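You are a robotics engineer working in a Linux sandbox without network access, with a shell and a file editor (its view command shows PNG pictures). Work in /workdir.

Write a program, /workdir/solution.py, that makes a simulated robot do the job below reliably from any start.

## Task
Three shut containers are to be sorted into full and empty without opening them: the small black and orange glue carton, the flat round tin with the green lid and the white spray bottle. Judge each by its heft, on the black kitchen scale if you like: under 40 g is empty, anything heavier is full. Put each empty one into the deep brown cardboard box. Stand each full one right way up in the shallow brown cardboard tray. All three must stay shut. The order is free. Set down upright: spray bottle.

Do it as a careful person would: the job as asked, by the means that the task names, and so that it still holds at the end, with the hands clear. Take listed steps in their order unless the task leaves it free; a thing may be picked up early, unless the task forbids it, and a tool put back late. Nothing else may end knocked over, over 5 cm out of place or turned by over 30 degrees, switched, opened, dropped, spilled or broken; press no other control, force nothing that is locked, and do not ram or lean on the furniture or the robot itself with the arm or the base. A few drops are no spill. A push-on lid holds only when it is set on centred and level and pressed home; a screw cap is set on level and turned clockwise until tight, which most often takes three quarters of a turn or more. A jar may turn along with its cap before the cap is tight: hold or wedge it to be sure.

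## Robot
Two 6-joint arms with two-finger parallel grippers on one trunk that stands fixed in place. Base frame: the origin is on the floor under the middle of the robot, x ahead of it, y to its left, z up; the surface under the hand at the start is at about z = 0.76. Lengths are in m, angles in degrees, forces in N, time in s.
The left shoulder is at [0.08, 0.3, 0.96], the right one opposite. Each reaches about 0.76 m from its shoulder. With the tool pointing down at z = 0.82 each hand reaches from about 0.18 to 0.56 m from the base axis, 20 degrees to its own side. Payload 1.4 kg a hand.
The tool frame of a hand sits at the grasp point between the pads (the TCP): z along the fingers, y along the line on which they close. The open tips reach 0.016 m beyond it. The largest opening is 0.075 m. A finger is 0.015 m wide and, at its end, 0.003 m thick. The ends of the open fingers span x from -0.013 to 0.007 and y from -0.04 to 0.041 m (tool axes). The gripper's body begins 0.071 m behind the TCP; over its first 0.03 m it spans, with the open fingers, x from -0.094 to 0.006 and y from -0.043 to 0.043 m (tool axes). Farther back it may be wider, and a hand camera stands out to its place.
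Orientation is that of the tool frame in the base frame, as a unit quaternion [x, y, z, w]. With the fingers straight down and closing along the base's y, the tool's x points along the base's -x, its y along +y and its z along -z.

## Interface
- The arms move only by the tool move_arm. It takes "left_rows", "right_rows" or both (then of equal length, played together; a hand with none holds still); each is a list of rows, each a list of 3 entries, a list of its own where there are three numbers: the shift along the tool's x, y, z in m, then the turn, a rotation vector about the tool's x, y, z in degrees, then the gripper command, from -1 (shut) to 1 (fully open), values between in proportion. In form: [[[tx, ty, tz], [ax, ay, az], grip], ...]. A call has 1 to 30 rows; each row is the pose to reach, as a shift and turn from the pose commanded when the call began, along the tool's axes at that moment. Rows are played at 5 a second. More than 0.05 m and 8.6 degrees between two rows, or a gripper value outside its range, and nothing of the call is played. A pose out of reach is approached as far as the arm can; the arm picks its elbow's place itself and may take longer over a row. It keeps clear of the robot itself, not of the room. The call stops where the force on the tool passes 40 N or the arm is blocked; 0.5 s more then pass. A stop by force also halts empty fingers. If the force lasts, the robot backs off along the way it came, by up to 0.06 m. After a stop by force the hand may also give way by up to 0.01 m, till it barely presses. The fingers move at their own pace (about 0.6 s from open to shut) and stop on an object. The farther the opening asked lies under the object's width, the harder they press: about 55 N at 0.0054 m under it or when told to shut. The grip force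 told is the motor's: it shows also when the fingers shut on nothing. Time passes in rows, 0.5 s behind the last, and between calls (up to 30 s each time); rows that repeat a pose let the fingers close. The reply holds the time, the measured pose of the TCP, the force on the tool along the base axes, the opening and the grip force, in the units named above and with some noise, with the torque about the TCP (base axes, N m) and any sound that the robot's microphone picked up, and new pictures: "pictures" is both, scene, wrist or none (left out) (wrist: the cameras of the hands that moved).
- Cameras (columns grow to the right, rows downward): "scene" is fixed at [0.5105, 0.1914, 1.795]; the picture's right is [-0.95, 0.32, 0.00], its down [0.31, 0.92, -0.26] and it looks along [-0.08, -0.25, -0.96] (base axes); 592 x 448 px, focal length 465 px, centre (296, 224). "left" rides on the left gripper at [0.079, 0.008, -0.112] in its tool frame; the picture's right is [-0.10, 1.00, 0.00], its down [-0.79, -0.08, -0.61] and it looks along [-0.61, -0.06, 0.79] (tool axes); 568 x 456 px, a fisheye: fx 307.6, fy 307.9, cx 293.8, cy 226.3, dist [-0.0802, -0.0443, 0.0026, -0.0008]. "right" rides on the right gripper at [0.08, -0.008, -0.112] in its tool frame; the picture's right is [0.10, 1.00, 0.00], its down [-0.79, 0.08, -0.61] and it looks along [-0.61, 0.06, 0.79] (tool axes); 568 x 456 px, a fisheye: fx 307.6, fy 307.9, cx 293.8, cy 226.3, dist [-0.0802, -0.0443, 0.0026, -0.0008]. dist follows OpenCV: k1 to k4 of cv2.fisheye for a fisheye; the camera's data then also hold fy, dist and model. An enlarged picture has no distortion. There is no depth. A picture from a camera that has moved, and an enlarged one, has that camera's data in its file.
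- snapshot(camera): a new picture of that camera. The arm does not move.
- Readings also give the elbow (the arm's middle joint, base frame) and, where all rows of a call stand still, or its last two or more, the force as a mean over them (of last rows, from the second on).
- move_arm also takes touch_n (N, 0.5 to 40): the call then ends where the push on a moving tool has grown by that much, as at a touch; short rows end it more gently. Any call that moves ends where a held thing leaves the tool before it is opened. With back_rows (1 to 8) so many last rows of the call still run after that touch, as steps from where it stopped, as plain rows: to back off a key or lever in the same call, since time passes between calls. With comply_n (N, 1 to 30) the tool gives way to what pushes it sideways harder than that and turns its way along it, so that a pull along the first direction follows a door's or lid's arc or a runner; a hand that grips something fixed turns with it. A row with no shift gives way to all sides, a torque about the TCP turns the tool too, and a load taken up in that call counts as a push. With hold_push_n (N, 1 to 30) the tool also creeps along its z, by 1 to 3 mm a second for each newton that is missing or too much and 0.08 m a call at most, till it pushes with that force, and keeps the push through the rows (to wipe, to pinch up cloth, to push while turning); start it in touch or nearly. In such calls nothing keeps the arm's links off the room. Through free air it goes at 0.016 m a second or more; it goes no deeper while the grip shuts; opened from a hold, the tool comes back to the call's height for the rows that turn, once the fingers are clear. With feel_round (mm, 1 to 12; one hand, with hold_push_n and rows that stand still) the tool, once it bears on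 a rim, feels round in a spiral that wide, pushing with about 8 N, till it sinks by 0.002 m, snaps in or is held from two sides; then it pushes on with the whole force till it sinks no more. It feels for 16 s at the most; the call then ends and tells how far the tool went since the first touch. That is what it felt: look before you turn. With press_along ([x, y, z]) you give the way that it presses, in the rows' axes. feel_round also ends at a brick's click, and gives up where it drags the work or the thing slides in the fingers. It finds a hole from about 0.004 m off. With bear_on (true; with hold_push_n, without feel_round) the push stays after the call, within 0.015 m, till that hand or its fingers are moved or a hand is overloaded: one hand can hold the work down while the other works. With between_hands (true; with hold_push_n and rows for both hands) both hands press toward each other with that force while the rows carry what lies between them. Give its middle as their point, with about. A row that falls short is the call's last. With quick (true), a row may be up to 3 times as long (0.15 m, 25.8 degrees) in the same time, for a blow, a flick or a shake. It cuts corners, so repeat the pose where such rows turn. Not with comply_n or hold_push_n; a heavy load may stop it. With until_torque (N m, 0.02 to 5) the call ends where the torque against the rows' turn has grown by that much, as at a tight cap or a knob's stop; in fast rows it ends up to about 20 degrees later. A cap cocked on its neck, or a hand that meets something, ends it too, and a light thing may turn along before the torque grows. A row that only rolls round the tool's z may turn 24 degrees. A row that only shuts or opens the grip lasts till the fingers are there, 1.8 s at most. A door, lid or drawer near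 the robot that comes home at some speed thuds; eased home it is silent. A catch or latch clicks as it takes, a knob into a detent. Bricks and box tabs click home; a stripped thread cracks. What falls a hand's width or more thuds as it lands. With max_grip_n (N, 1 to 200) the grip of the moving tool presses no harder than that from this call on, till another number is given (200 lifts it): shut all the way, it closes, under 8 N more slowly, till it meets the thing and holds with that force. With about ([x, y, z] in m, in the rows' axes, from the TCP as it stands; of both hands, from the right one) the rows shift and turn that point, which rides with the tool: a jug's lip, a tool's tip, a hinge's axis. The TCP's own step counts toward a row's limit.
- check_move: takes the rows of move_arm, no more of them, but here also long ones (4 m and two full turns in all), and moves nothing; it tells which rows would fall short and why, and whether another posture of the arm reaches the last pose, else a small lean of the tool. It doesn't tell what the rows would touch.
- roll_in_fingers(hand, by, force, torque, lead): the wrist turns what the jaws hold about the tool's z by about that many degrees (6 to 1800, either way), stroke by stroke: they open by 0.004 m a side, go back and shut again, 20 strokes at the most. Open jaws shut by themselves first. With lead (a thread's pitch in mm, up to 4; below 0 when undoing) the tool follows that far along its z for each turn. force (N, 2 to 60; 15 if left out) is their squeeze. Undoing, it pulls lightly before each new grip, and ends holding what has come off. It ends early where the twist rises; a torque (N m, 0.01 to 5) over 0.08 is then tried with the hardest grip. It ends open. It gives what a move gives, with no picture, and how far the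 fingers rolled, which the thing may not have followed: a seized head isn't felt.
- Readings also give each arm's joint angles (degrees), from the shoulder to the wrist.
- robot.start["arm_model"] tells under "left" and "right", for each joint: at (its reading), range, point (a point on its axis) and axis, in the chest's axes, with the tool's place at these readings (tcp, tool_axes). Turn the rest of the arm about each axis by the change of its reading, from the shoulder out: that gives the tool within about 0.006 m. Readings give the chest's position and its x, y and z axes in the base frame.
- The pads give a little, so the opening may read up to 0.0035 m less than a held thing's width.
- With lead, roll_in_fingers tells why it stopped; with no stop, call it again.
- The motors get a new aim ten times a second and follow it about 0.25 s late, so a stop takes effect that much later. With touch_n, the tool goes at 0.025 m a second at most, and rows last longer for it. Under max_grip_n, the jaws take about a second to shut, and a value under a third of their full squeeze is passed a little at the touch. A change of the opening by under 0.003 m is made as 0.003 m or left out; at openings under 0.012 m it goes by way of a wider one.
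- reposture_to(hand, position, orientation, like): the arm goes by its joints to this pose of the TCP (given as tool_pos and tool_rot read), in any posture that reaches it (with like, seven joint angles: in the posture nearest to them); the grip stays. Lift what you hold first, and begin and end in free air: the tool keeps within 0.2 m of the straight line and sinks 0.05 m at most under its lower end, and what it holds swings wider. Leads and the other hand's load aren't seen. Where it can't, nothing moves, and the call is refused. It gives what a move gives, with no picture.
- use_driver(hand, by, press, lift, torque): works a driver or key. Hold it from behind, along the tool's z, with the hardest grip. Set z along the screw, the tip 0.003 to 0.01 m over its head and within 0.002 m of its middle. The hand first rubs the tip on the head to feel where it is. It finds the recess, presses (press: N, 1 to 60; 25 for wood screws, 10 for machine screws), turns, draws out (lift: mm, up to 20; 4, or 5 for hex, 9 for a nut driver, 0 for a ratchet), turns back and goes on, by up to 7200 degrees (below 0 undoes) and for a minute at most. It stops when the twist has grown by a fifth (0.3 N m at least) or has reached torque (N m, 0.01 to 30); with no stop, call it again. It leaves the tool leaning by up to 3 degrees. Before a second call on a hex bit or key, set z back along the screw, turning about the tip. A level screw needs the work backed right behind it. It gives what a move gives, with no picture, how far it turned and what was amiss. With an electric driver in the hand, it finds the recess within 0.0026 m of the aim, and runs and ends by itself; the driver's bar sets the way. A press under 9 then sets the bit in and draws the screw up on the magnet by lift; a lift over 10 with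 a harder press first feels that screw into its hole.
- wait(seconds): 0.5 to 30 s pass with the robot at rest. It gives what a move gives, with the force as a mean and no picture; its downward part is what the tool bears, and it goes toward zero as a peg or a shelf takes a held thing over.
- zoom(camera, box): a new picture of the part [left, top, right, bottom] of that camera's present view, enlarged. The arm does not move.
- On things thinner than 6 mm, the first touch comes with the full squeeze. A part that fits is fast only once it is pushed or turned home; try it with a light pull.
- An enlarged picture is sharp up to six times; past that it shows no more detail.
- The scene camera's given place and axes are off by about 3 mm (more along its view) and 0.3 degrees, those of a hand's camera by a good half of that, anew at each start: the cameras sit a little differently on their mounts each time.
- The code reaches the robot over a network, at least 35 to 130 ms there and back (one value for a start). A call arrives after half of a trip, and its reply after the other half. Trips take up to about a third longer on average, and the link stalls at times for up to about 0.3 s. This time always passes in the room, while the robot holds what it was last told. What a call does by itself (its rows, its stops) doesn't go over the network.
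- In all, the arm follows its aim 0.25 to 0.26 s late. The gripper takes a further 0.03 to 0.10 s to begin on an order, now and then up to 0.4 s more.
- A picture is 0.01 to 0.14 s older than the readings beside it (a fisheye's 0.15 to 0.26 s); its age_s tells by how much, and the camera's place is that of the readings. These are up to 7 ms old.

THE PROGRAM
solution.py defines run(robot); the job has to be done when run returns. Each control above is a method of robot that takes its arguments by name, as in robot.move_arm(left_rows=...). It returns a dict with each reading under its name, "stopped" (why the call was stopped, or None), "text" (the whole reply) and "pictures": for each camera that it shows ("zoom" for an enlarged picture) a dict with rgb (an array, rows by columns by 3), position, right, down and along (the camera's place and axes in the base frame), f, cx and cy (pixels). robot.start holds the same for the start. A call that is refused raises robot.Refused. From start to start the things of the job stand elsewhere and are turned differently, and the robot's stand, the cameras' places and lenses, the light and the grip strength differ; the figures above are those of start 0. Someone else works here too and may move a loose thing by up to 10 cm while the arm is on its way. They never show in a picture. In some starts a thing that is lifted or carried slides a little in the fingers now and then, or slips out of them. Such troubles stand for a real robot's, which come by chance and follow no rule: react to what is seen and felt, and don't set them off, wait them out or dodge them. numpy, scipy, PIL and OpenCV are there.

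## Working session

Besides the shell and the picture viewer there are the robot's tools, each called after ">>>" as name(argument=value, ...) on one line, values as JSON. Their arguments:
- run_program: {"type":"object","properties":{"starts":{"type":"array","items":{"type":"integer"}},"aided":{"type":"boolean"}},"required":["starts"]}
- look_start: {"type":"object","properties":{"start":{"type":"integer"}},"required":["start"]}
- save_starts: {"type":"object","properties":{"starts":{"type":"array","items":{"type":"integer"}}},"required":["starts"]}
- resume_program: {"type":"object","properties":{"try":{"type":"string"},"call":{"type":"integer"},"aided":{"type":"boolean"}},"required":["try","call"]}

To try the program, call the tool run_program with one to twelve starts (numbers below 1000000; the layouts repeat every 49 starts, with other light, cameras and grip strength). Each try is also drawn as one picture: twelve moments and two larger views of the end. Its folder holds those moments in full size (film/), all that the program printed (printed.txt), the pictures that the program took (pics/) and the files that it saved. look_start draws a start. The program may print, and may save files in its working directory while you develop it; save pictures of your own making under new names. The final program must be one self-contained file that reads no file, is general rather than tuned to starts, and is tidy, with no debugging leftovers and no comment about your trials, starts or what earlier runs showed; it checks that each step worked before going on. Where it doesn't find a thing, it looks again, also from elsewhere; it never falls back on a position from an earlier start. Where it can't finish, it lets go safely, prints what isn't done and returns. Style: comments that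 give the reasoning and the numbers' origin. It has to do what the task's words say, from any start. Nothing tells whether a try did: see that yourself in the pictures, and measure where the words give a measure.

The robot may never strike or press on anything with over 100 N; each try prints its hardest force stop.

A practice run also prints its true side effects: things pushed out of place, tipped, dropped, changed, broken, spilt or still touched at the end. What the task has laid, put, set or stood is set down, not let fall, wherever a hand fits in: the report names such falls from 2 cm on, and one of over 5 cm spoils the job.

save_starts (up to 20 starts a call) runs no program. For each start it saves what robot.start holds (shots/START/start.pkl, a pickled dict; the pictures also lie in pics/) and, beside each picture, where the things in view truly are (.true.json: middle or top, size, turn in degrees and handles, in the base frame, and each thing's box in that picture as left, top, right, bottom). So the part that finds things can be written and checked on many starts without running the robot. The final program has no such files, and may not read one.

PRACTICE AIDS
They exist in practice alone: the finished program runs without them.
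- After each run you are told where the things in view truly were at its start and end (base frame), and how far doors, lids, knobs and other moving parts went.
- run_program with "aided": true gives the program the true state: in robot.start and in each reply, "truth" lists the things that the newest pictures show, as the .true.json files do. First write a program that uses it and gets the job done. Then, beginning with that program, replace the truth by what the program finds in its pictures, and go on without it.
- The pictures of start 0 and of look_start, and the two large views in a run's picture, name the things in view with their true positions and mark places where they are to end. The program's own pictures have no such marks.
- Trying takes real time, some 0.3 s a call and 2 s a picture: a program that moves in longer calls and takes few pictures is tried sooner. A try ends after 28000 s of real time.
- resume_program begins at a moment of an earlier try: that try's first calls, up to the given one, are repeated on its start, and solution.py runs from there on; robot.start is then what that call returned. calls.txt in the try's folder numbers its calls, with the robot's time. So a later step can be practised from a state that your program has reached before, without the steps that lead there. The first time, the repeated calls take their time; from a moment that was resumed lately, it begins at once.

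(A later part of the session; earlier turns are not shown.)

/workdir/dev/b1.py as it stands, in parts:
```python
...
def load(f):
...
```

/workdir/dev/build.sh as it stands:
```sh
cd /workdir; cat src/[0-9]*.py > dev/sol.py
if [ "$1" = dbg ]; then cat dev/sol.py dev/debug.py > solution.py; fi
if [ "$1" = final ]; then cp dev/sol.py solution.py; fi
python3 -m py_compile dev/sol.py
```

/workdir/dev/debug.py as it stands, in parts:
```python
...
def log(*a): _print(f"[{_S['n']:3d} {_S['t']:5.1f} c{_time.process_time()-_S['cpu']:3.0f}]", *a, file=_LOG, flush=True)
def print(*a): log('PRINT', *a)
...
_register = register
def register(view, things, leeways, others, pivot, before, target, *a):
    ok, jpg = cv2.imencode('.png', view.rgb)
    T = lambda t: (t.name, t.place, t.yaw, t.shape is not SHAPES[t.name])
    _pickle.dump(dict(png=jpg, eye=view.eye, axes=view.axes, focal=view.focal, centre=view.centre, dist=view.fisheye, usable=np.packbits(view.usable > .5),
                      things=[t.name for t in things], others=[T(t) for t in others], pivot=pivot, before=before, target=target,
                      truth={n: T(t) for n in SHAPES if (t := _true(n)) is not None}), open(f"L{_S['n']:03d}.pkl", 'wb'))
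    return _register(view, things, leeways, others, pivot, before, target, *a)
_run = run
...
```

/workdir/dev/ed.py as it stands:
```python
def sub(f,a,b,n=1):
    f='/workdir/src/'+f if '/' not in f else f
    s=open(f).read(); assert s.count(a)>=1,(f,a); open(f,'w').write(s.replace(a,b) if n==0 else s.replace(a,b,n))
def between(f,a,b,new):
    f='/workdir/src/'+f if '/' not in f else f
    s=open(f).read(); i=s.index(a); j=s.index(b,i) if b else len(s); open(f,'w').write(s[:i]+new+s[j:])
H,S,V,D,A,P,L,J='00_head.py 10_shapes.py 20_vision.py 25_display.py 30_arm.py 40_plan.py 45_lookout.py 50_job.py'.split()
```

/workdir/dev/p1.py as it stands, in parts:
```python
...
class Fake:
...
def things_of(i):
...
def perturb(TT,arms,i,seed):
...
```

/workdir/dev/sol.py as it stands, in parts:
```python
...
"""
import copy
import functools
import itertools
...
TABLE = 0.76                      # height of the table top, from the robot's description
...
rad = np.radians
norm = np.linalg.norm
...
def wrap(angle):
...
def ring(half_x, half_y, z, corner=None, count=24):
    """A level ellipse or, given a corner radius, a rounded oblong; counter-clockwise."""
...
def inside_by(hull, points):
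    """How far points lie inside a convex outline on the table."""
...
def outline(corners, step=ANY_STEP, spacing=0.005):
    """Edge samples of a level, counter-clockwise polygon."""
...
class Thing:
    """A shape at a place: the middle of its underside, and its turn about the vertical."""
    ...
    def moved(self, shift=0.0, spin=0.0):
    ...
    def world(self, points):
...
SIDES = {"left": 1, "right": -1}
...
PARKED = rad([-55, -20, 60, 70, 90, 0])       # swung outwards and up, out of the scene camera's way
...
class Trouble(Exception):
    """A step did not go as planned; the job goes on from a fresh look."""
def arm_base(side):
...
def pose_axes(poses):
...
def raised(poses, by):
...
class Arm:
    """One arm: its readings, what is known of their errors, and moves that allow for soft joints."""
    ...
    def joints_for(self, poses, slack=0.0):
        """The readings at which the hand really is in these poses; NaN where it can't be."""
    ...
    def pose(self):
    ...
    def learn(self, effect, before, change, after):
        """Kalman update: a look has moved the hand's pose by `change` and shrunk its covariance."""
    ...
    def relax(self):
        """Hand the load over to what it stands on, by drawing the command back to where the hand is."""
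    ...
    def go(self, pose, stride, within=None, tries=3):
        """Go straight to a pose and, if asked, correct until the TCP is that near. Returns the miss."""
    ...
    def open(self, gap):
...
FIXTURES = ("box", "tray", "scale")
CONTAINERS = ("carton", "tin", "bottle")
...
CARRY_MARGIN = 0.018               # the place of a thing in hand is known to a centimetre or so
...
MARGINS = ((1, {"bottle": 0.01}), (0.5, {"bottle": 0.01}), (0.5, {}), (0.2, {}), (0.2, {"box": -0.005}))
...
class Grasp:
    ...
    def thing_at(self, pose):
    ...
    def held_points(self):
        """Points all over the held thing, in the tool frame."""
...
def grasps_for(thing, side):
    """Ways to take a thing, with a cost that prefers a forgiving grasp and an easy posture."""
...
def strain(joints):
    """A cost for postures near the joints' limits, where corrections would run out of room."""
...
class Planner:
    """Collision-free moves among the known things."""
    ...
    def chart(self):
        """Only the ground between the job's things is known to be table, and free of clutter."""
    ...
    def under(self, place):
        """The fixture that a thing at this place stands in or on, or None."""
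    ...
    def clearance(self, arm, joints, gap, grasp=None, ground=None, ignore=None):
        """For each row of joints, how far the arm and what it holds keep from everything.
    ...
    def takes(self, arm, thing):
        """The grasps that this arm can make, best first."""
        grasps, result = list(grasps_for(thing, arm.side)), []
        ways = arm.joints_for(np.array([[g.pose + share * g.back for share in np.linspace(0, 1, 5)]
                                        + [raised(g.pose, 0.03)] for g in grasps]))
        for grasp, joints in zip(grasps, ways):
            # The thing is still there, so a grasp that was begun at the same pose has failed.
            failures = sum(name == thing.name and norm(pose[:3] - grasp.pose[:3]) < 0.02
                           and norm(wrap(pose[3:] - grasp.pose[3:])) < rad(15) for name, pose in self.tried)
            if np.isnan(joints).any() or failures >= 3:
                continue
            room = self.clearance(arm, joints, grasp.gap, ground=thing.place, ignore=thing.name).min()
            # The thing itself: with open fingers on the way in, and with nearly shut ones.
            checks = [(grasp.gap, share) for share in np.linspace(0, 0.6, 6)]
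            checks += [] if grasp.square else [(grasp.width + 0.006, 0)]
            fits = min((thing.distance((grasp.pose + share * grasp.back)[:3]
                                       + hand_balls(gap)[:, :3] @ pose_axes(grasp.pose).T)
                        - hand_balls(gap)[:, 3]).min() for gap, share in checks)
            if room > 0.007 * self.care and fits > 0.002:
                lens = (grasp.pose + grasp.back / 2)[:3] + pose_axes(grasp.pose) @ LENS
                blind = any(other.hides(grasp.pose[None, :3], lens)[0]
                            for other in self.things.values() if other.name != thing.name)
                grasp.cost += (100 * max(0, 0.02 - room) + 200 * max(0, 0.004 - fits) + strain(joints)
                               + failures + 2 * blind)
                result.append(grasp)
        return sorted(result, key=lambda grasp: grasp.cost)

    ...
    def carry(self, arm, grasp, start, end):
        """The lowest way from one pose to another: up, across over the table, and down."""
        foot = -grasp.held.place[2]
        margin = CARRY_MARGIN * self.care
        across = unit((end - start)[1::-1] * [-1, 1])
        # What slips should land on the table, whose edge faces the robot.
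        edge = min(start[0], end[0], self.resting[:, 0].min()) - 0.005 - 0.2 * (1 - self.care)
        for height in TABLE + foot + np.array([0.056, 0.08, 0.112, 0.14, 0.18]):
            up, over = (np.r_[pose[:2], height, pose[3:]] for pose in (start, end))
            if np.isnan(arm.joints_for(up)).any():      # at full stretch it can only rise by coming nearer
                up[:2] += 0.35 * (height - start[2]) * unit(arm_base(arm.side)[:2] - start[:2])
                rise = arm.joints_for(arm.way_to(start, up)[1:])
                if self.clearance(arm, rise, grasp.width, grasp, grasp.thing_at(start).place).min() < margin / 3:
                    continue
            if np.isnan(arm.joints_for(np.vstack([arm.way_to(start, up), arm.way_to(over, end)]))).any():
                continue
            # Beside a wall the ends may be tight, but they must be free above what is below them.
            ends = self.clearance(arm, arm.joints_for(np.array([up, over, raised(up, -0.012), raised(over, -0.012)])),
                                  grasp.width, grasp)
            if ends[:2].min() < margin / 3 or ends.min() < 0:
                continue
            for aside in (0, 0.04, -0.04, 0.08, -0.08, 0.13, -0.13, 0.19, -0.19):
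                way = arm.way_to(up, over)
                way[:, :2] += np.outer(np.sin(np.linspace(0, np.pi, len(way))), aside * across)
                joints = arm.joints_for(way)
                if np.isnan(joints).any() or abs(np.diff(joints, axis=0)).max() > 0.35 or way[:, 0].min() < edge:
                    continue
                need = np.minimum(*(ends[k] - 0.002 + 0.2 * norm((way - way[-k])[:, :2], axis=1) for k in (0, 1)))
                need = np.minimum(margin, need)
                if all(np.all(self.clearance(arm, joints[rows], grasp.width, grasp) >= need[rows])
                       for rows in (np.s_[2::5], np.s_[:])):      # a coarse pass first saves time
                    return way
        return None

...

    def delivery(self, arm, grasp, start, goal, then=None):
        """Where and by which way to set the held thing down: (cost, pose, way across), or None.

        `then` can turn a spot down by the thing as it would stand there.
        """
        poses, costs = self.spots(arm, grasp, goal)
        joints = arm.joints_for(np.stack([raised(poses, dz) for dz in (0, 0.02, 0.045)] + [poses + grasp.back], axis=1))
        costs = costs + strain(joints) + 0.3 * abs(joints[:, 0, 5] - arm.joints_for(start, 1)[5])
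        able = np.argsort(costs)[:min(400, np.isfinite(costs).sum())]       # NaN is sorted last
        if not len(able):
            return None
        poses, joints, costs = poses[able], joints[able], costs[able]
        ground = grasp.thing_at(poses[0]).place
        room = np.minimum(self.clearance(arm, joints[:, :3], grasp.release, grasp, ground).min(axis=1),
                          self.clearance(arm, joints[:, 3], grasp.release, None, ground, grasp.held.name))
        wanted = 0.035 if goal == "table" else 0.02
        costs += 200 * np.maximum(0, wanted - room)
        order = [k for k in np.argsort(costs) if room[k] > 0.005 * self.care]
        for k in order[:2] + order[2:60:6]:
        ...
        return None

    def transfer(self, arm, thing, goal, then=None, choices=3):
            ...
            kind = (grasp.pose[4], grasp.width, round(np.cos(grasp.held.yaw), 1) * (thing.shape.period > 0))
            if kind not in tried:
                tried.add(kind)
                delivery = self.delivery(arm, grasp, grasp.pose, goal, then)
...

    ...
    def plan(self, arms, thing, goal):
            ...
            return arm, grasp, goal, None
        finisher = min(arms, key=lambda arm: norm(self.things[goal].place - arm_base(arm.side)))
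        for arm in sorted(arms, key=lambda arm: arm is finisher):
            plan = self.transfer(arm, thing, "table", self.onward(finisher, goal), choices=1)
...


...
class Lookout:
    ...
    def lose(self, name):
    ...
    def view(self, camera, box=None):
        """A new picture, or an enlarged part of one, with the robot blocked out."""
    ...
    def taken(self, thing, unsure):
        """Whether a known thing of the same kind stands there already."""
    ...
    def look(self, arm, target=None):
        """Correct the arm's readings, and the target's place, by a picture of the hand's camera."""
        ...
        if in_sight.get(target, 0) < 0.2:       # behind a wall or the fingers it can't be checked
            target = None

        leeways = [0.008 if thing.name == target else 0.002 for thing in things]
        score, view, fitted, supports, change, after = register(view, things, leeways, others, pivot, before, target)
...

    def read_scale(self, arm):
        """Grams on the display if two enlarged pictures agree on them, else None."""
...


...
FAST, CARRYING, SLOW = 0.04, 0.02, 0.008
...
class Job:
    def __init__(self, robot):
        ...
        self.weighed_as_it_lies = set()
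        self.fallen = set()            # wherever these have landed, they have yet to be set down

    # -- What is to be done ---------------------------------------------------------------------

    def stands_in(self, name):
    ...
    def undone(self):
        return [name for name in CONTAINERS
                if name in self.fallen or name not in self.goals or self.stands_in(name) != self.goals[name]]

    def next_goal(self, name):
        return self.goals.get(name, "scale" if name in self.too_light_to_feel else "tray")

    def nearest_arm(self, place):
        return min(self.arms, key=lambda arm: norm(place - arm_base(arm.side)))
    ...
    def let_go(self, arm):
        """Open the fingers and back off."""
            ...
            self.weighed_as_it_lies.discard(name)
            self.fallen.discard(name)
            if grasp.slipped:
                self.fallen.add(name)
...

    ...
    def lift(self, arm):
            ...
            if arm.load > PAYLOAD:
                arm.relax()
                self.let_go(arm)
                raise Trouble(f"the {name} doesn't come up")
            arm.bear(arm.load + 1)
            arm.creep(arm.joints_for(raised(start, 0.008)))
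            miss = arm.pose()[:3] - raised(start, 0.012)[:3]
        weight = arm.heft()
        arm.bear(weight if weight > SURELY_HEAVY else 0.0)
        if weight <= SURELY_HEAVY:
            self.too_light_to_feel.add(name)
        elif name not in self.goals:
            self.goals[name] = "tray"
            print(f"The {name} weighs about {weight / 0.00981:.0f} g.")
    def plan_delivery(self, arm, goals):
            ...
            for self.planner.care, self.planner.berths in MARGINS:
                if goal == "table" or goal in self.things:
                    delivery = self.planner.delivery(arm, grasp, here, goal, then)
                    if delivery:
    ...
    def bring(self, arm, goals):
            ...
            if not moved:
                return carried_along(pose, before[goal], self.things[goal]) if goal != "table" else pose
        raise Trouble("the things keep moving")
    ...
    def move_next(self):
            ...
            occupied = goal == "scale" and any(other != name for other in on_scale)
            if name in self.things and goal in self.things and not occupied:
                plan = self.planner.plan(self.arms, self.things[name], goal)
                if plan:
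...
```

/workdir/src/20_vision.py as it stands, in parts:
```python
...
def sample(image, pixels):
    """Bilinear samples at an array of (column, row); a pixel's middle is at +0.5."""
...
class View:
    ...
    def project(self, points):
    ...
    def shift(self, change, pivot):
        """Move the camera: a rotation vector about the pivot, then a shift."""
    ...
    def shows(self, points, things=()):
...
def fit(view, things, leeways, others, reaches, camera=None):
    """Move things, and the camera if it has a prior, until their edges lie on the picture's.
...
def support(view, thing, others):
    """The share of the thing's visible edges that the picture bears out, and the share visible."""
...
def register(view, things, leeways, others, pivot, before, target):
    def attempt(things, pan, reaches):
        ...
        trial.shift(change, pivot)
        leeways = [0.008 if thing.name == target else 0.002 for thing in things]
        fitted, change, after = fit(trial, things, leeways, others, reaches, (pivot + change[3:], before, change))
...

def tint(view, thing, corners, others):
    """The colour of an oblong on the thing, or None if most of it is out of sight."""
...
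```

```bash
cd /workdir/dev && cat > e2.py <<'EOF'
from ed import *
between(V, 'def register(view', 'def tint(view, thing', '''Match = collections.namedtuple("Match", "score view things borne change after")


def register(view, things, target, others, pivot, before):
    """The Match of a hand camera's pose and the things' places that best explains its picture.

    `before` is the covariance of the pose (a turn about the pivot, then a shift), and only the
    target may be much out of place. A fit is easily caught by the wrong one of several parallel
    edges, so it is begun from many poses.
    """
    def attempt(things, change, reaches):
        trial = copy.copy(view)
        trial.shift(change, pivot)
        leeways = [0.008 if thing.name == target else 0.002 for thing in things]
        things, change, after = fit(trial, things, leeways, others, reaches, (pivot + change[3:], before, change))
        borne, shares = np.reshape([support(trial, thing, others) for thing in things], (-1, 2)).T
        # Chance alone bears out about 0.3 of any outline. An unlikely pose counts against a match.
        score = (borne - 0.3) @ (shares * [1 + (thing.name == target) for thing in things])
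        return Match(score - 0.01 * change @ np.linalg.solve(before, change), trial, things, borne, change, after)

    # First a grid of turns about the lens, as wide as the doubt; a fit reaches about 2 degrees.
    distance = next((norm(thing.place - view.eye) for thing in things if thing.name == target), 0.3)
    doubt = np.sqrt(np.trace(before[:3, :3]) / 3 + (np.trace(before[3:, 3:]) / 3 + 0.004 ** 2) / distance ** 2)
    grid = rad(2.5) * np.array(list(itertools.product(range(-4, 5), repeat=2)))
    best = max((attempt(things, np.r_[spin, np.cross(view.eye - pivot, spin)], (10, 6, 3))
                for spin in grid[norm(grid, axis=1) < 2.5 * doubt] @ view.axes[:, :2].T), key=lambda match: match.score)
    # Then hops in all directions, mostly from the best so far.
    random = np.random.default_rng(0)
    for k in range(24):
        hop = random.multivariate_normal(np.zeros(6), before) * min(1.5, rad(2) / doubt)
        nudged = [thing.moved(np.append(random.normal(0, 0.004, 2), 0) * (thing.name == target)) for thing in things]
        match = attempt(nudged, hop + best.change * (k % 3 > 0 or doubt > rad(2)), (6, 4, 3, 2) if k % 2 else (16, 10, 6, 3, 2))
        best = max(best, match, key=lambda match: match.score)
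    # What the picture doesn't bear out has been moved, and must have no say.
    return attempt([new if new.name == target else old for old, new, borne in zip(things, best.things, best.borne)
                    if borne > 0.4], best.change, (4, 3, 2))


''')
between(L, '        leeways = [0.008 if', '    def read_scale(', '''        match = register(view, things, target, others, pivot, before)
        believable = match.score > 0.05 and match.change @ np.linalg.solve(before, match.change) < 40
        if believable:
            arm.learn(effect, before, match.change, match.after)
        seen = [thing for thing, borne in zip(match.things, match.borne) if thing.name == target and borne > 0.5]
        if target and not (believable and seen):
            self.lose(target)
            raise Trouble(f"the {target} isn't where it was")
        self.things.update((thing.name, thing) for thing in seen)
        return match.view

''')
sub(L, '''            target = None

        match''', '''            target = None
        match''')
sub(H, 'import copy\n', 'import collections\nimport copy\n')
# carry: the full margin away from the ends
sub(P, '''                need = np.minimum(margin, need)
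''', '''                need = np.minimum(CARRY_MARGIN, need)       # a graze on the way could hook a light box
''')
sub(P, '''        margin = CARRY_MARGIN * self.care
        across''', '''        margin = CARRY_MARGIN * self.care / 3
        across''')
sub(P, '.min() < margin / 3:\n                    continue', '.min() < margin:\n                    continue')
sub(P, 'if ends[:2].min() < margin / 3 or', 'if ends[:2].min() < margin or')
sub(P, '''            if np.isnan(joints).any() or failures >= 3:
''', '''            # The elbow is straight at 14 degrees; near there its friction reads as a large force.
            if np.isnan(joints).any() or joints[:, 2].min() < rad(21 + 9 * self.care) or failures >= 3:
''')
s=open('debug.py').read()
s=s.replace("def register(view, things, leeways, others, pivot, before, target, *a):","def register(view, things, target, others, pivot, before):")
s=s.replace("_register(view, things, leeways, others, pivot, before, target, *a)","_register(view, things, target, others, pivot, before)")
open('debug.py','w').write(s)
EOF
python3 e2.py && cd .. && sh dev/build.sh dbg && cd dev && cat p1.py
```

```text
from v1 import *
class Fake:
    def __init__(s,i): s.start=start(i)
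def things_of(i):
    TT=true_things(truth(i))
    for k in (i+49,i-49):
        if 0<=k<60: TT={**true_things(truth(k)),**TT}
    if 'tray' not in TT: TT['tray']=Thing('tray',[.48,.3,.76],1.4)
    return TT
def perturb(TT,arms,i,seed):
    if not seed: return
    r=np.random.default_rng(1000*seed+i); d=np.r_[r.normal(0,.004,2),0]
    for n in TT: TT[n]=TT[n].moved(d+np.r_[r.normal(0,.002,2),0],r.normal(0,.02))
    for a in arms: a.errors=r.normal(0,1,21)*ERROR_SIZES*np.r_[[.7]*9,[.4]*6,[1]*6]
def sim(i,seed=0,verd={'carton':'box','tin':'tray','bottle':'tray'}):
    TT=things_of(i); f=Fake(i); arms=[Arm(f,n) for n in SIDES]; perturb(TT,arms,i,seed); P=Planner(TT); P.chart()
    for a in arms: a.joints=PARKED.copy()
    todo={'carton':['scale',verd['carton']],'tin':['scale',verd['tin']],'bottle':[verd['bottle']]}; out=[]; t0=time.time()
    for step in range(12):
        left=[n for n in todo if todo[n]]
        if not left: break
        left.sort(key=lambda n:(P.under(TT[n].place) or TRUNK[0]).name!='scale')
        plan=None
        for P.berths,n,P.care in [(b,n,c) for b,c in [m[::-1] for m in MARGINS] for n in left]:
            if todo[n][0]=='scale' and any(m!=n and P.under(TT[m].place) is TT['scale'] for m in todo): continue
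            plan=P.plan(arms,TT[n],todo[n][0])
            if plan: break
        if not plan: out.append('STUCK '+str([(n,todo[n][0]) for n in left])); import pickle; pickle.dump(({n:(t.place,t.yaw) for n,t in TT.items()},[a.errors for a in arms],P.footprints,P.resting,todo),open(f'/tmp/stuck_{i}_{seed}.pkl','wb')); break
        a,g,goal,then=plan; c,pose,way=P.delivery(a,g,g.pose,goal,then)
        r=P.route(a,a.joints_for(g.pose+g.back))
        room=P.clearance(a,a.joints_for(pose),g.release,g,g.thing_at(pose).place)
        out.append(f"{n[0]}{a.name[0].upper()}>{goal[:2]}({np.degrees(g.pose[4]):.0f} m{room*1000:.0f}{' c%.1f'%g.cost if g.cost>1.8 else ''}{' neck' if g.width==.0324 else ''}{' sk' if n=='bottle' and g.square and abs(np.sin(g.pose[3]-TT[n].yaw))>.1 else ''}{' LOW' if P.care<1 else ''}{' NOBERTH' if not P.berths else ' GRAZE' if 'box' in P.berths else ''}{' NOROUTE' if r is None else ''})")
        TT[n]=g.thing_at(pose)
        if goal!='table': todo[n].pop(0)
    print(i,seed,f'{time.time()-t0:.0f}s',' '.join(out),flush=True)
if __name__=='__main__':
    for seed in eval(sys.argv[2]) if len(sys.argv)>2 else [0]:
        for i in eval(sys.argv[1]): sim(i,seed)
```

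```bash
cd /workdir/dev && sed -i 's/P.footprints,P.resting/None,P.resting/' p1.py && export OMP_NUM_THREADS=1 OPENBLAS_NUM_THREADS=1 && (python3 p1.py "range(49)" "[0,1]" > /tmp/p0.txt 2>&1 & python3 p1.py "range(49)" "[2,3]" > /tmp/p1.txt 2>&1; wait); cat /tmp/p0.txt /tmp/p1.txt | wc -l; cat /tmp/p0.txt /tmp/p1.txt | grep "STUCK\|LOW\|Error\|neck" | sort -n | cut -c1-220
```

```text
Still running in the background as job /tmp/bash_jobs.1000/2edca13357f4 (pid 7518).
```

```bash
cat /tmp/bash_jobs.1000/2edca13357f4/rc 2>/dev/null; cat /tmp/p0.txt /tmp/p1.txt | wc -l; cat /tmp/p0.txt /tmp/p1.txt | grep "STUCK\|LOW\|Error\|neck" | sort -n | cut -c1-220
```

```text
0
196
0 0 7s cR>sc(-10 m20) cR>bo(-10 m10) bL>tr(75 m20) tR>ta(25 m17 c5.5 LOW) tR>sc(25 m17) tR>ta(25 m17) tL>tr(45 m9)
0 1 7s cR>sc(-10 m20) cR>bo(-10 m10) bL>tr(75 m20) tR>sc(45 m14 c3.2 LOW GRAZE) tR>ta(25 m17) tL>tr(45 m9)
0 2 11s cR>sc(-10 m20) cR>bo(20 m10) bL>tr(60 m21) tL>ta(45 m14 c2.9 LOW) tR>sc(25 m17) tR>ta(25 m17) tL>tr(18 m5)
0 3 8s cR>sc(-10 m20) cR>bo(-10 m10) bL>tr(75 m20) tL>ta(45 m14 c3.5 LOW NOBERTH) tR>sc(25 m17) tR>ta(25 m17) tL>tr(38 m9)
4 3 5s cR>sc(0 m22) cR>bo(30 m10) tL>ta(45 m14 c1.9) tR>sc(25 m17) tR>ta(25 m17) tL>tr(25 m17) bR>tr(88 m21 c4.2 sk LOW)
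10 0 3s cR>sc(-20 m17 c3.1) cR>bo(30 m10) tR>sc(38 m15) tR>ta(25 m17) tL>tr(25 m17) bR>tr(100 m15 c6.7 neck)
10 2 3s cR>sc(-20 m17 c3.1) cR>bo(30 m10) tR>sc(38 m15) tR>ta(25 m17) tL>tr(25 m17) bR>tr(100 m19 c6.0 neck)
11 0 49s cR>sc(50 m11 c2.2) cR>bo(0 m10) bR>tr(75 m20) tR>sc(25 m17) tR>ta(25 m17 LOW) tL>tr(38 m3 LOW)
11 1 62s cR>sc(30 m22 c2.1) cR>bo(0 m10) bR>tr(75 m20) tR>sc(25 m17) tR>ta(25 m17 LOW) tL>tr(38 m3 LOW)
11 2 49s cR>sc(-30 m14 c3.5) cR>bo(0 m10) bR>tr(75 m20) tR>sc(25 m17) tR>ta(25 m17 LOW) tL>tr(38 m3 LOW)
11 3 65s cR>sc(50 m11 c1.9) cR>bo(0 m10) bR>tr(75 m20) tR>sc(25 m17) tR>ta(25 m17 LOW) tL>tr(38 m3 LOW)
12 1 2s cR>sc(20 m23) cR>bo(20 m10) tR>sc(25 m17) tR>tr(45 m9) bR>tr(100 m25 c3.4 neck)
29 0 2s cR>sc(30 m22) cR>bo(30 m10) tR>sc(45 m14) tR>ta(25 m17) tL>tr(25 m17) bR>tr(100 m20 c3.8 neck)
29 1 3s cR>sc(30 m22) cR>bo(30 m10) tR>sc(45 m14) tR>ta(25 m17) tL>tr(25 m17) bR>tr(100 m20 c3.7 neck)
29 2 2s cR>sc(30 m22) cR>bo(30 m10) tR>sc(45 m14) tR>ta(25 m17) tL>tr(25 m17) bR>tr(110 m20 c5.9 neck)
29 3 3s cR>sc(20 m23) cR>bo(20 m10) tR>sc(38 m15) tR>ta(25 m17) tL>tr(25 m17) bR>tr(100 m20 c3.7 neck)
38 3 53s cR>sc(10 m23) cR>bo(10 m10) bL>tr(88 m20 c5.5 sk) tR>sc(18 m17 c4.7) tR>ta(25 m17 LOW) tL>tr(38 m12 LOW)
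47 2 52s cR>sc(10 m23) cR>bo(10 m10) bR>tr(88 m20) tR>sc(45 m14 c2.2) tR>ta(25 m17 LOW) tL>tr(38 m11 LOW)
47 3 3s cR>sc(10 m23) cR>bo(10 m10) tR>sc(45 m14 c2.8) tR>ta(25 m17) tL>tr(25 m17) bR>tr(100 m6 c6.0 neck)
```

```bash
cd /workdir/dev && grep -n "look.* tin \|TAKE.*tin\|slipped\|SETDOWN" ../runs/030_start6/log.txt | tail -22 | cut -c1-200; cat > t1.py <<'EOF'
from b1 import *
np.set_printoptions(precision=2)
ref={}
for k in (0,1): ref|=pickle.load(open(f'/tmp/ref_{k}.pkl','rb'))
tiles=[];rows=[]
for f in sorted(ref):
    v,things,others,pivot,before,target,d=load(f)
    if target!='tin': continue
    s1,v.eye,v.axes,ff,ch=ref[f]; t=[Thing(*a) for a in ff if a[0]=='tin'][0]
    if support(v,t,others)[0]<.5: continue
    P=t.world(np.vstack([ring(r,r,0.019,count=16) for r in (.008,.016,.022)])); sh=v.shows(P,[o for o in others if o.name!='tin'])
    if sh.mean()<.5: continue
    c=sample(v.colour,v.project(P[sh]))
    rows.append((f[17:-4],*np.percentile(c[:,1],[20,50,80]),np.median(c[:,0]),np.median(c[:,2])))
    u=v.project(t.place+[0,0,.01]).astype(int); im=cv2.copyMakeBorder(v.rgb,90,90,90,90,0)[u[1]+20:u[1]+160,u[0]:u[0]+180]; tiles.append(im[...,::-1])
R=np.array([r[1:] for r in rows]); print(len(R)); print(R.min(0),R.mean(0),R.max(0))
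o=np.argsort(-R[:,1])[:14]
for k in o: print(rows[k][0],R[k])
cv2.imwrite('/tmp/m.png',np.vstack([np.hstack([tiles[k] for k in o[j:j+7]]) for j in (0,7)]))
EOF
python3 t1.py; ls ../runs/030_start6/pics | grep -v json | tail -22
```

```text
120:[141 264.9 c 35] SETDOWN [ 432.7 -467.4  796.    19.6   10.1] at [ 433.2 -462.6  889.7   20.2    9.6]
126:[149 280.9 c 36] look right tin dpose [-0.4 -0.3 -1.1  0.   0.1] dthing [-0.2  1.5] box:0.72/0.50 tray:0.95/0.19 scale:0.97/0.74 bottle:0.53/0.38 tin:1.00/1.00 tin[ 435.6 -464.1  778. ]@-45 err[7.
129:[154 284.6 c 36] look right tin dpose [ 0.2  0.8  0.1 -0.   0.1] dthing [ 3. -1.] box:0.57/0.62 scale:0.76/0.88 carton:0.98/0.34 tin:0.87/1.00 tin[ 438.7 -465.1  778. ]@-45 err[10.7  3.9  0. ]@-0
135:[158 289.9 c 38] TAKE right tin [ 432.7 -462.5  798.5  -23.6   25. ] gap 0.075 cost 0.4 care 1 bottle skew 22
136:[160 296.7 c 39] look right tin dpose [ 0.5 -1.9 -1.6  0.   0.2] dthing [-3.4  2.6] box:0.83/0.36 scale:0.93/0.67 tin:1.00/1.00 tin[ 435.2 -462.5  778. ]@-45 err[7.2 6.5 0. ]@-0
139:[163 301.0 c 39] look right tin dpose [ 0.7  1.2  0.1  0.1 -0.2] dthing [0.4 1.4] box:0.62/0.33 scale:0.98/0.70 tin:1.00/1.00 tin[ 435.6 -461.1  778. ]@-45 err[7.6 7.9 0. ]@-0
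146:[169 312.3 c 39] PRINT Trying again: the tin has slipped out.
152:[175 321.0 c 40] TAKE right tin [ 426.4 -447.9  798.3   -1.6   31. ] gap 0.075 cost 0.9 care 1 bottle skew -2
153:[177 326.6 c 41] look right tin dpose [-0.2 -1.   0.6 -0.3 -0.1] dthing [0.3 2.1] box:0.94/0.56 scale:0.87/0.64 bottle:0.86/0.10 tin:1.00/1.00 tin[ 433.9 -445.9  778. ]@0 err[7.9 6.1 0. ]@0
156:[181 332.5 c 41] look right tin dpose [ 0.   0.3 -0.8  0.1 -0.1] dthing [-0.3  0.3] box:0.94/0.49 scale:0.96/0.58 tin:1.00/1.00 tin[ 433.6 -445.6  778. ]@0 err[7.6 6.4 0. ]@0
164:[189 347.8 c 41] PRINT Trying again: the tin has slipped out.
174:[199 367.3 c 44] TAKE right tin [ 378.  -282.9  780.   -97.7   10. ] gap 0.075 cost 5.6 care 1 bottle skew -98
175:[201 373.8 c 45] look right tin dpose [ 0.1 -1.1 -3.5  0.1 -0.1] dthing [ 3.  -0.4] box:0.38/0.46 scale:0.23/0.35 carton:1.00/0.76 tin:0.94/0.51 tin[ 380.4 -287.8  760. ]@0 err[6.4 3.2 9. ]@0
178:[204 377.9 c 45] look right tin dpose [ 0.1  0.5 -2.3  0.3 -0.5] dthing [0.4 2.1] box:0.33/0.43 scale:0.26/0.18 carton:0.95/0.74 tin:1.00/0.26 tin[ 380.7 -285.7  760. ]@0 err[6.7 5.3 9. ]@0
188:[211 392.2 c 47] SETDOWN [397.    2.5 779.2 -40.   10. ] at [395.3   0.9 889.6 -40.2   9.8]
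194:[218 406.1 c 48] look right tin dpose [-1.9 -1.8 -0.2 -0.3  0.3] dthing [ 0.8 -2.5] box:0.70/0.31 tray:0.75/0.17 scale:0.88/0.58 bottle:0.57/0.34 tin:0.94/1.00 tin[399.8  -3.2 760. ]@58 err[3.8 3.
197:[222 415.2 c 49] TAKE left tin [394.9   1.2 780.5 -41.7  25. ] gap 0.075 cost 0.4 care 1 bottle skew -100
198:[225 426.1 c 49] look left tin dpose [-3.3  0.9 -3.7  0.7 -0.8] dthing [-1.   0.7] box:0.78/0.38 scale:0.88/0.33 bottle:0.73/0.58 tin:0.82/1.00 tin[398.8  -2.5 760. ]@58 err[2.8 4.5 9. ]@0
201:[228 430.9 c 50] look left tin dpose [-0.6 -0.8  0.7 -0.1 -0. ] dthing [-0.9  0.5] box:0.87/0.37 scale:0.84/0.31 bottle:0.79/0.51 tin:0.91/1.00 tin[397.9  -1.9 760. ]@58 err[1.9 5.1 9. ]@0
212:[236 443.2 c 52] SETDOWN [374.3 212.  782.6 -17.1  24.8] at [369.5 209.3 831.6 -17.6  24.8]
218:[244 458.5 c 52] look left tin dpose [-1.1 -1.2  2.1  0.2 -0.1] dthing [ 6.9 -2.5] box:0.85/0.90 tray:0.74/0.86 bottle:0.57/0.15 tin:0.90/1.00 tin[387.5 207.2 764. ]@82 err[6.5 3.2 9. ]@0
277:[300 519.1 c 57] SETDOWN [ 385.4  300.3 1012.4   37.9   60.2] at [ 385.3  299.8 1051.6   37.9   60.2]
94
[-0.64 -0.6  -0.58  3.55  0.15] [-0.37 -0.29 -0.16  4.28  0.39] [0.07 0.14 0.25 5.04 0.64]
43/L185 [0.07 0.14 0.17 4.2  0.52]
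36/L131 [-0.18  0.12  0.25  4.05  0.55]
48/L123 [-0.23  0.09  0.16  4.02  0.45]
43/L215 [-0.29  0.04  0.09  3.99  0.53]
40/L212 [-0.19  0.03  0.07  3.8   0.42]
43/L202 [-0.36  0.01  0.06  4.09  0.53]
39/L130 [-0.36  0.    0.04  3.79  0.49]
43/L182 [-0.07 -0.    0.03  4.1   0.56]
43/L096 [-0.08 -0.02  0.03  4.32  0.32]
41/L150 [-0.15 -0.04 -0.01  4.02  0.4 ]
40/L117 [-0.34 -0.04 -0.01  3.6   0.44]
42/L160 [-0.09 -0.04 -0.02  3.71  0.59]
43/L108 [-0.09 -0.04  0.01  4.01  0.42]
46/L149 [-0.25 -0.05 -0.02  3.83  0.57]
235_right.png
241_scene.png
242_zoom.png
249_right.png
254_scene.png
257_left.png
260_left.png
267_scene.png
268_zoom.png
269_left.png
277_left.png
280_scene.png
281_zoom.png
282_zoom.png
283_zoom.png
286_left.png
289_left.png
335_scene.png
348_left.png
352_scene.png
353_zoom.png
354_zoom.png
```

View /tmp/m.png

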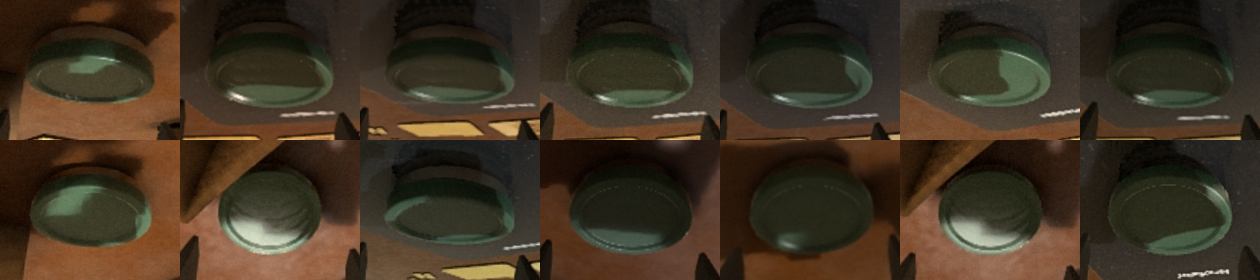

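```bash
cd /workdir/dev && python3 - <<'EOF'
import cv2,numpy as np,json
from sol import *
R='/workdir/runs/030_start6/pics/'
import glob,os
print(sorted(os.path.basename(f) for f in glob.glob(R+'2[0-4]*.png')+glob.glob(R+'19*.png')))
tiles=[]
for n,p in (('228_right',(.381,-.288,.77)),('231_right',(.381,-.286,.77)),('249_right',(.4,-.003,.77)),('257_left',(.4,-.003,.77)),('260_left',(.4,-.003,.77)),('277_left',(.387,.207,.774))):
    if not os.path.exists(R+n+'.png'): print('no',n); continue
    im=cv2.imread(R+n+'.png'); tiles.append(cv2.resize(im[60:300,140:440],None,fx=1.5,fy=1.5,interpolation=cv2.INTER_CUBIC))
while len(tiles)<6: tiles.append(tiles[0]*0)
cv2.imwrite('/tmp/m.png',np.vstack([np.hstack(tiles[:3]),np.hstack(tiles[3:])]))
EOF
```

```text
['191_right.png', '203_scene.png', '204_zoom.png', '206_right.png', '210_right.png', '224_scene.png', '225_zoom.png', '227_right.png', '231_right.png', '235_right.png', '241_scene.png', '242_zoom.png', '249_right.png']
no 228_right
```

View /tmp/m.png

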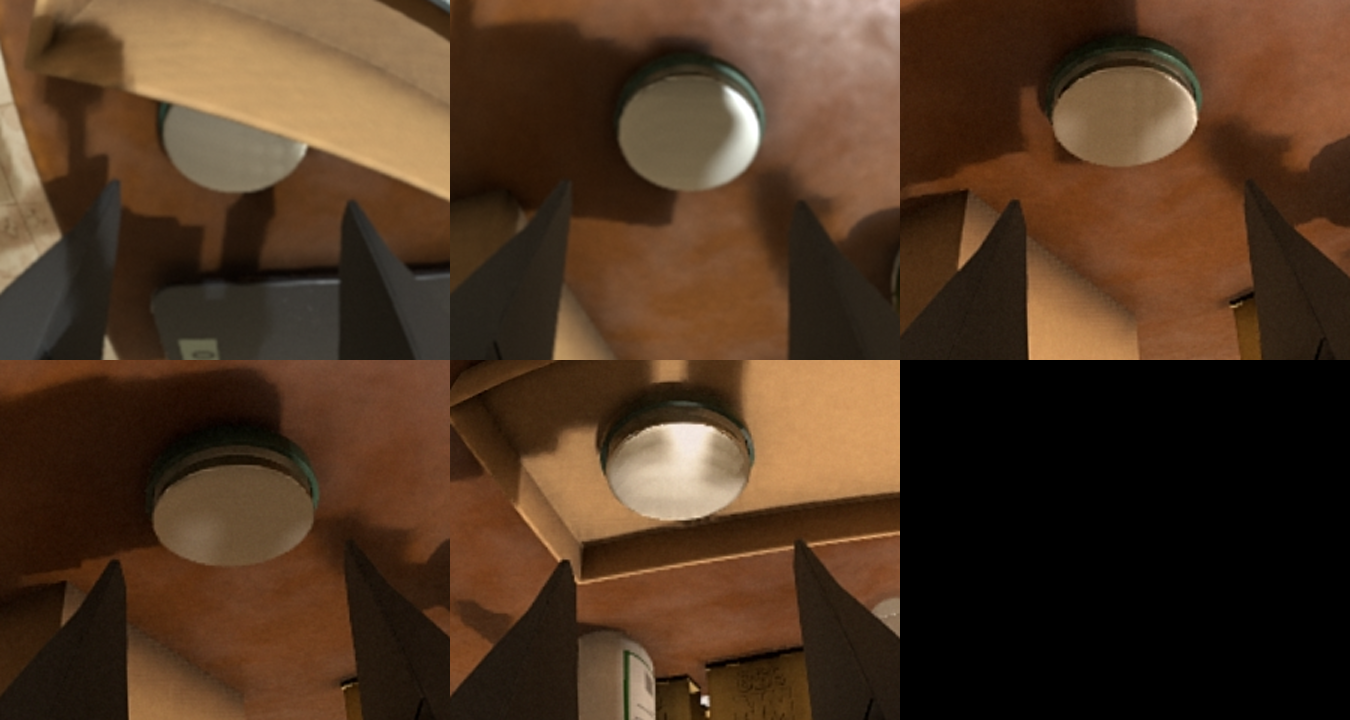

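```bash
cd /workdir/dev && cat > e3.py <<'EOF'
from ed import *
sub(P, '''    def delivery(self, arm, grasp, start, goal, then=None):
        """Where and by which way to set the held thing down: (cost, pose, way across), or None.

        `then` can turn a spot down by the thing as it would stand there.
        """
''', '''    def tipping(self, arm, grasp):
        """A delivery that stands an upturned tin on its rim where it lay, to fall right way up.

        It topples over at 74 degrees, by its height and width. Just above the table the hand can
        lean about 45 degrees either way, which is enough if it starts from the one extreme.
        """
        ground, end = grasp.taken.place, grasp.pose - [0, 0, 0, 0, rad(85)]
        end[2] = TABLE - (grasp.held_points() @ pose_axes(end)[2]).min()
        way = np.linspace(raised(grasp.pose, 0.06), raised(end, 0.04), 20)
        joints = arm.joints_for(np.vstack([way, end + grasp.back, end]))
        if self.under(ground) or inside_by(self.table, ground) < 0 or np.isnan(joints).any():
            return None
        # The hand's body ends about a centimetre over the table, so that margin is the small one.
        room = self.clearance(arm, joints, grasp.release, grasp, ground)
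        return (strain(joints), end, way) if room[:-1].min() > CARRY_MARGIN and room[-1] > 0.005 else None

    def delivery(self, arm, grasp, start, goal, then=None):
        """Where and by which way to set the held thing down: (cost, pose, way across), or None.

        `then` can turn a spot down by the thing as it would stand there.
        """
        if goal == "upright":
            return self.tipping(arm, grasp)
''')
sub(P, '''            if kind not in tried:
''', '''            if kind not in tried or goal == "upright":
''')
sub(P, '''        finisher = min(arms, key=lambda arm: norm(self.things[goal].place - arm_base(arm.side)))
''', '''        finisher = min(arms, key=lambda arm: norm(self.things.get(goal, thing).place - arm_base(arm.side)))
''')
sub(J, '''        self.fallen = set()            # wherever these have landed, they have yet to be set down
''', '''        self.fallen = set()            # wherever these have landed, they have yet to be set down
        self.upturned = set()
''')
sub(J, '''        return [name for name in CONTAINERS
                if name in self.fallen or name not in self.goals or self.stands_in(name) != self.goals[name]]

    def next_goal(self, name):
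''', '''        return [name for name in CONTAINERS
                if name in self.fallen or name not in self.goals or self.stands_in(name) != self.next_goal(name)]

    def next_goal(self, name):
        if name in self.upturned:
            return "upright"
''')
sub(J, '''                if goal == "table" or goal in self.things:
''', '''                if goal in self.things or goal not in FIXTURES:
''')
sub(J, '''self.things[goal]) if goal != "table" else pose''', '''self.things[goal]) if goal in FIXTURES else pose''')
sub(J, '''            if name in self.things and goal in self.things and not occupied:
''', '''            if name in self.things and (goal in self.things or goal not in FIXTURES) and not occupied:
''')
sub(J, '''        arm.relax()
        self.let_go(arm)
        self.lookout.look(arm, name)
''', '''        arm.relax()
        tipped = abs(pose[4] - arm.grasp.pose[4]) > rad(45)
        self.let_go(arm)
        # It counts as set down only once it has been seen standing where it was put.
        self.fallen.add(name)
        if tipped:
            self.upturned.discard(name)
            self.lookout.lose(name)
        else:
            self.lookout.look(arm, name)
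            self.fallen.discard(name)
''')
sub(J, '''            self.fallen.discard(name)
            if grasp.slipped:''', '''            if grasp.slipped:''')
EOF
python3 e3.py && cat > spoil.py <<'EOF'


# ===== practice only: turn the tin over first, then go on with the job =====
_tipping = Planner.tipping
def _flip(s, arm, grasp):
    r = _tipping(s, arm, grasp)
    if r is None: return None
    end = r[1] - [0, 0, 0, 0, rad(28)]; end[2] += .035
    way = np.linspace(raised(grasp.pose, .07), raised(end, .01), 25)
    q = arm.joints_for(np.vstack([way, end, end + grasp.back]))
    if np.isnan(q).any() or s.clearance(arm, q, grasp.release, grasp, grasp.taken.place).min() < .004: return None
    return r[0], end, way
_init = Job.__init__
def _init2(s, robot):
    _init(s, robot); s.upturned.add('tin'); _S['spoil'] = True; Planner.tipping = _flip; _S['job'] = s
Job.__init__ = _init2
_set_down = Job.set_down
def _set_down2(s, arm, pose):
    if _S['spoil'] and abs(pose[4] - arm.grasp.pose[4]) > 1:
        arm.go(pose, SLOW); s.let_go(arm); s.lookout.lose('tin'); s.fallen.add('tin'); _S['spoil'] = False
        Planner.tipping = _tipping; log('SPOILED'); s.robot.wait(seconds=2)
        if not TRUST: s.upturned.discard('tin')
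    else: _set_down(s, arm, pose)
Job.set_down = _set_down2
TRUST = True
_undone = Job.undone
Job.undone = lambda s: [n for n in _undone(s) if n != 'carton']
EOF
cat >> build.sh <<'EOF'
if [ "$1" = spoil ]; then cat dev/sol.py dev/debug.py dev/spoil.py > solution.py; fi
EOF
cd .. && sh dev/build.sh spoil && cd dev && cat > p9.py <<'EOF'
from p1 import *
exec(open('spoil.py').read().split("_init = Job")[0])
def sim2(i,seed=0,flip=False):
    Planner.tipping=_flip if flip else _tipping
    TT=things_of(i); f=Fake(i); arms=[Arm(f,n) for n in SIDES]; perturb(TT,arms,i,seed); P=Planner(TT); P.chart()
    for a in arms: a.joints=PARKED.copy()
    TT['carton']=Thing('carton',TT['box'].place+[0,0,.004],TT['box'].yaw)
    todo={'tin':['upright'],'bottle':['tray']}; out=[]; t0=time.time()
    for step in range(8):
        left=[n for n in todo if todo[n]]
        if 'tin' not in left: break
        for P.berths,n,P.care in [(b,n,c) for b,c in [m[::-1] for m in MARGINS] for n in left]:
            plan=P.plan(arms,TT[n],todo[n][0])
            if plan: break
        if not plan: out.append('STUCK'); break
        a,g,goal,then=plan; c,pose,way=P.delivery(a,g,g.pose,goal,then)
        room=P.clearance(a,a.joints_for(pose),g.release,g,g.thing_at(pose).place)
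        out.append(f"{n[0]}{a.name[0].upper()}>{goal[:2]}({np.degrees(g.pose[4]):.0f} h{np.degrees(wrap(g.pose[3])):.0f} m{room*1000:.0f} at {pose[0]:.2f},{pose[1]:.2f} {'LOW' if P.care<1 else ''})")
        TT[n]=g.thing_at(pose)
        if goal!='table': todo[n].pop(0)
    print(i,seed,f'{time.time()-t0:.0f}s',' '.join(out),flush=True)
for i in eval(sys.argv[1]): sim2(i,int(sys.argv[2]),len(sys.argv)>3)
EOF
export OMP_NUM_THREADS=1 OPENBLAS_NUM_THREADS=1; (timeout 400 python3 p9.py "range(0,10)" 0 > /tmp/p0.txt 2>&1 & timeout 400 python3 p9.py "range(10,20)" 1 > /tmp/p1.txt 2>&1; wait); cat /tmp/p0.txt /tmp/p1.txt
```

```text
0 0 9s bL>tr(75 h0 m20 at 0.59,0.23 ) STUCK
1 0 24s bL>tr(60 h-67 m20 at 0.49,0.29 ) STUCK
2 0 2s bL>tr(75 h0 m20 at 0.54,0.24 ) tR>ta(45 h-40 m14 at 0.42,0.00 ) tR>up(45 h129 m18 at 0.44,-0.01 )
3 0 21s bL>tr(75 h-68 m21 at 0.43,0.24 ) STUCK
4 0 11s bR>tr(88 h58 m20 at 0.49,0.27 ) STUCK
5 0 1s tR>ta(38 h35 m15 at 0.42,-0.01 ) tR>up(45 h129 m18 at 0.44,-0.01 )
6 0 2s tL>ta(25 h-39 m17 at 0.40,0.00 ) tR>up(38 h131 m8 at 0.41,-0.01 )
7 0 9s bL>tr(60 h-5 m21 at 0.51,0.40 ) tL>ta(25 h-31 m17 at 0.40,0.06 ) tL>up(45 h45 m17 at 0.39,0.05 )
8 0 4s tR>ta(10 h30 m17 at 0.37,0.03 ) tR>up(38 h137 m8 at 0.38,0.02 )
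9 0 3s bL>tr(60 h22 m20 at 0.57,0.28 ) tR>ta(38 h-1 m15 at 0.45,0.03 ) tL>up(45 h56 m18 at 0.46,0.02 )
10 1 1s tL>ta(45 h-36 m14 at 0.42,0.01 ) tR>up(38 h129 m8 at 0.43,-0.01 )
11 1 20s bR>tr(75 h54 m20 at 0.45,0.26 ) STUCK
12 1 1s tR>ta(25 h20 m17 at 0.46,-0.00 ) tR>up(45 h127 m18 at 0.47,-0.01 )
13 1 19s bL>tr(60 h-52 m20 at 0.49,0.28 ) STUCK
14 1 13s bL>tr(75 h21 m21 at 0.48,0.35 ) STUCK
15 1 5s bL>tr(60 h-1 m20 at 0.45,0.25 ) tL>ta(25 h-39 m17 at 0.43,0.00 ) tR>up(38 h-51 m8 at 0.43,0.01 )
16 1 33s bL>tr(60 h26 m20 at 0.43,0.39 ) tL>ta(31 h-35 m16 at 0.42,0.00 LOW) tR>up(45 h129 m18 at 0.44,-0.01 LOW)
17 1 3s tR>ta(18 h16 m17 at 0.40,-0.00 ) tL>up(38 h-131 m7 at 0.41,0.01 )
18 1 2s tL>ta(38 h-39 m15 at 0.39,0.01 ) tR>up(38 h-49 m8 at 0.39,0.01 )
19 1 16s bL>tr(60 h19 m20 at 0.52,0.31 ) STUCK
```

```bash
cd /workdir/dev && cat > p10.py <<'EOF'
from p1 import *
tiles=[]
for i in eval(sys.argv[1]):
    TT=things_of(i); f=Fake(i); arms=[Arm(f,n) for n in SIDES]; P=Planner(TT); P.chart()
    for a in arms: a.joints=PARKED.copy()
    TT['carton']=Thing('carton',TT['box'].place+[0,0,.004],TT['box'].yaw)
    a,g,goal,then=P.plan(arms,TT['bottle'],'tray') or (None,)*4
    if a: TT['bottle']=g.thing_at(P.delivery(a,g,g.pose,goal,then)[1])
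    px=lambda p:np.round(np.c_[(0.5-p[:,1])*500,(0.8-p[:,0])*500]).astype(np.int32)
    im=np.zeros((300,500,3),np.uint8)
    for t in TT.values():
        c=t.world(t.shape.corners)[:,:2]; cv2.polylines(im,[px(c[ConvexHull(c).vertices])],True,(200,200,200),1)
    cv2.polylines(im,[px(P.resting[ConvexHull(P.resting).vertices])],True,(255,255,0),1)
    for x in np.arange(.28,.66,.03):
        for y in np.arange(-.15,.22,.03):
            t=Thing('tin',[x,y,TABLE],0)
            if P.under(t.place) or inside_by(P.table,t.place)<0: continue
            TT['tin']=t; col=[60,60,60]
            for k,a in enumerate(arms):
                G=[g for g in grasps_for(t,a.side) if g.pose[4]>.6 and P.tipping(a,g)]
                if G:
                    col[1+k]=130
                    if any(P.tipping(a,g) for g in P.takes(a,t) if g.pose[4]>.6): col[1+k]=255
            cv2.circle(im,tuple(px(t.place[None])[0].tolist()),4,col,-1)
    cv2.putText(im,str(i),(5,20),0,.6,(0,255,255)); tiles.append(im)
cv2.imwrite(sys.argv[2],np.hstack(tiles))
EOF
export OMP_NUM_THREADS=1 OPENBLAS_NUM_THREADS=1; (timeout 550 python3 p10.py "[0,1,3]" /tmp/a.png & timeout 550 python3 p10.py "[4,13,14]" /tmp/b.png; wait); python3 -c "
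import cv2,numpy as np
cv2.imwrite('/tmp/m.png',np.vstack([cv2.imread('/tmp/a.png'),cv2.imread('/tmp/b.png')]))"
```

```text
(no output)
```

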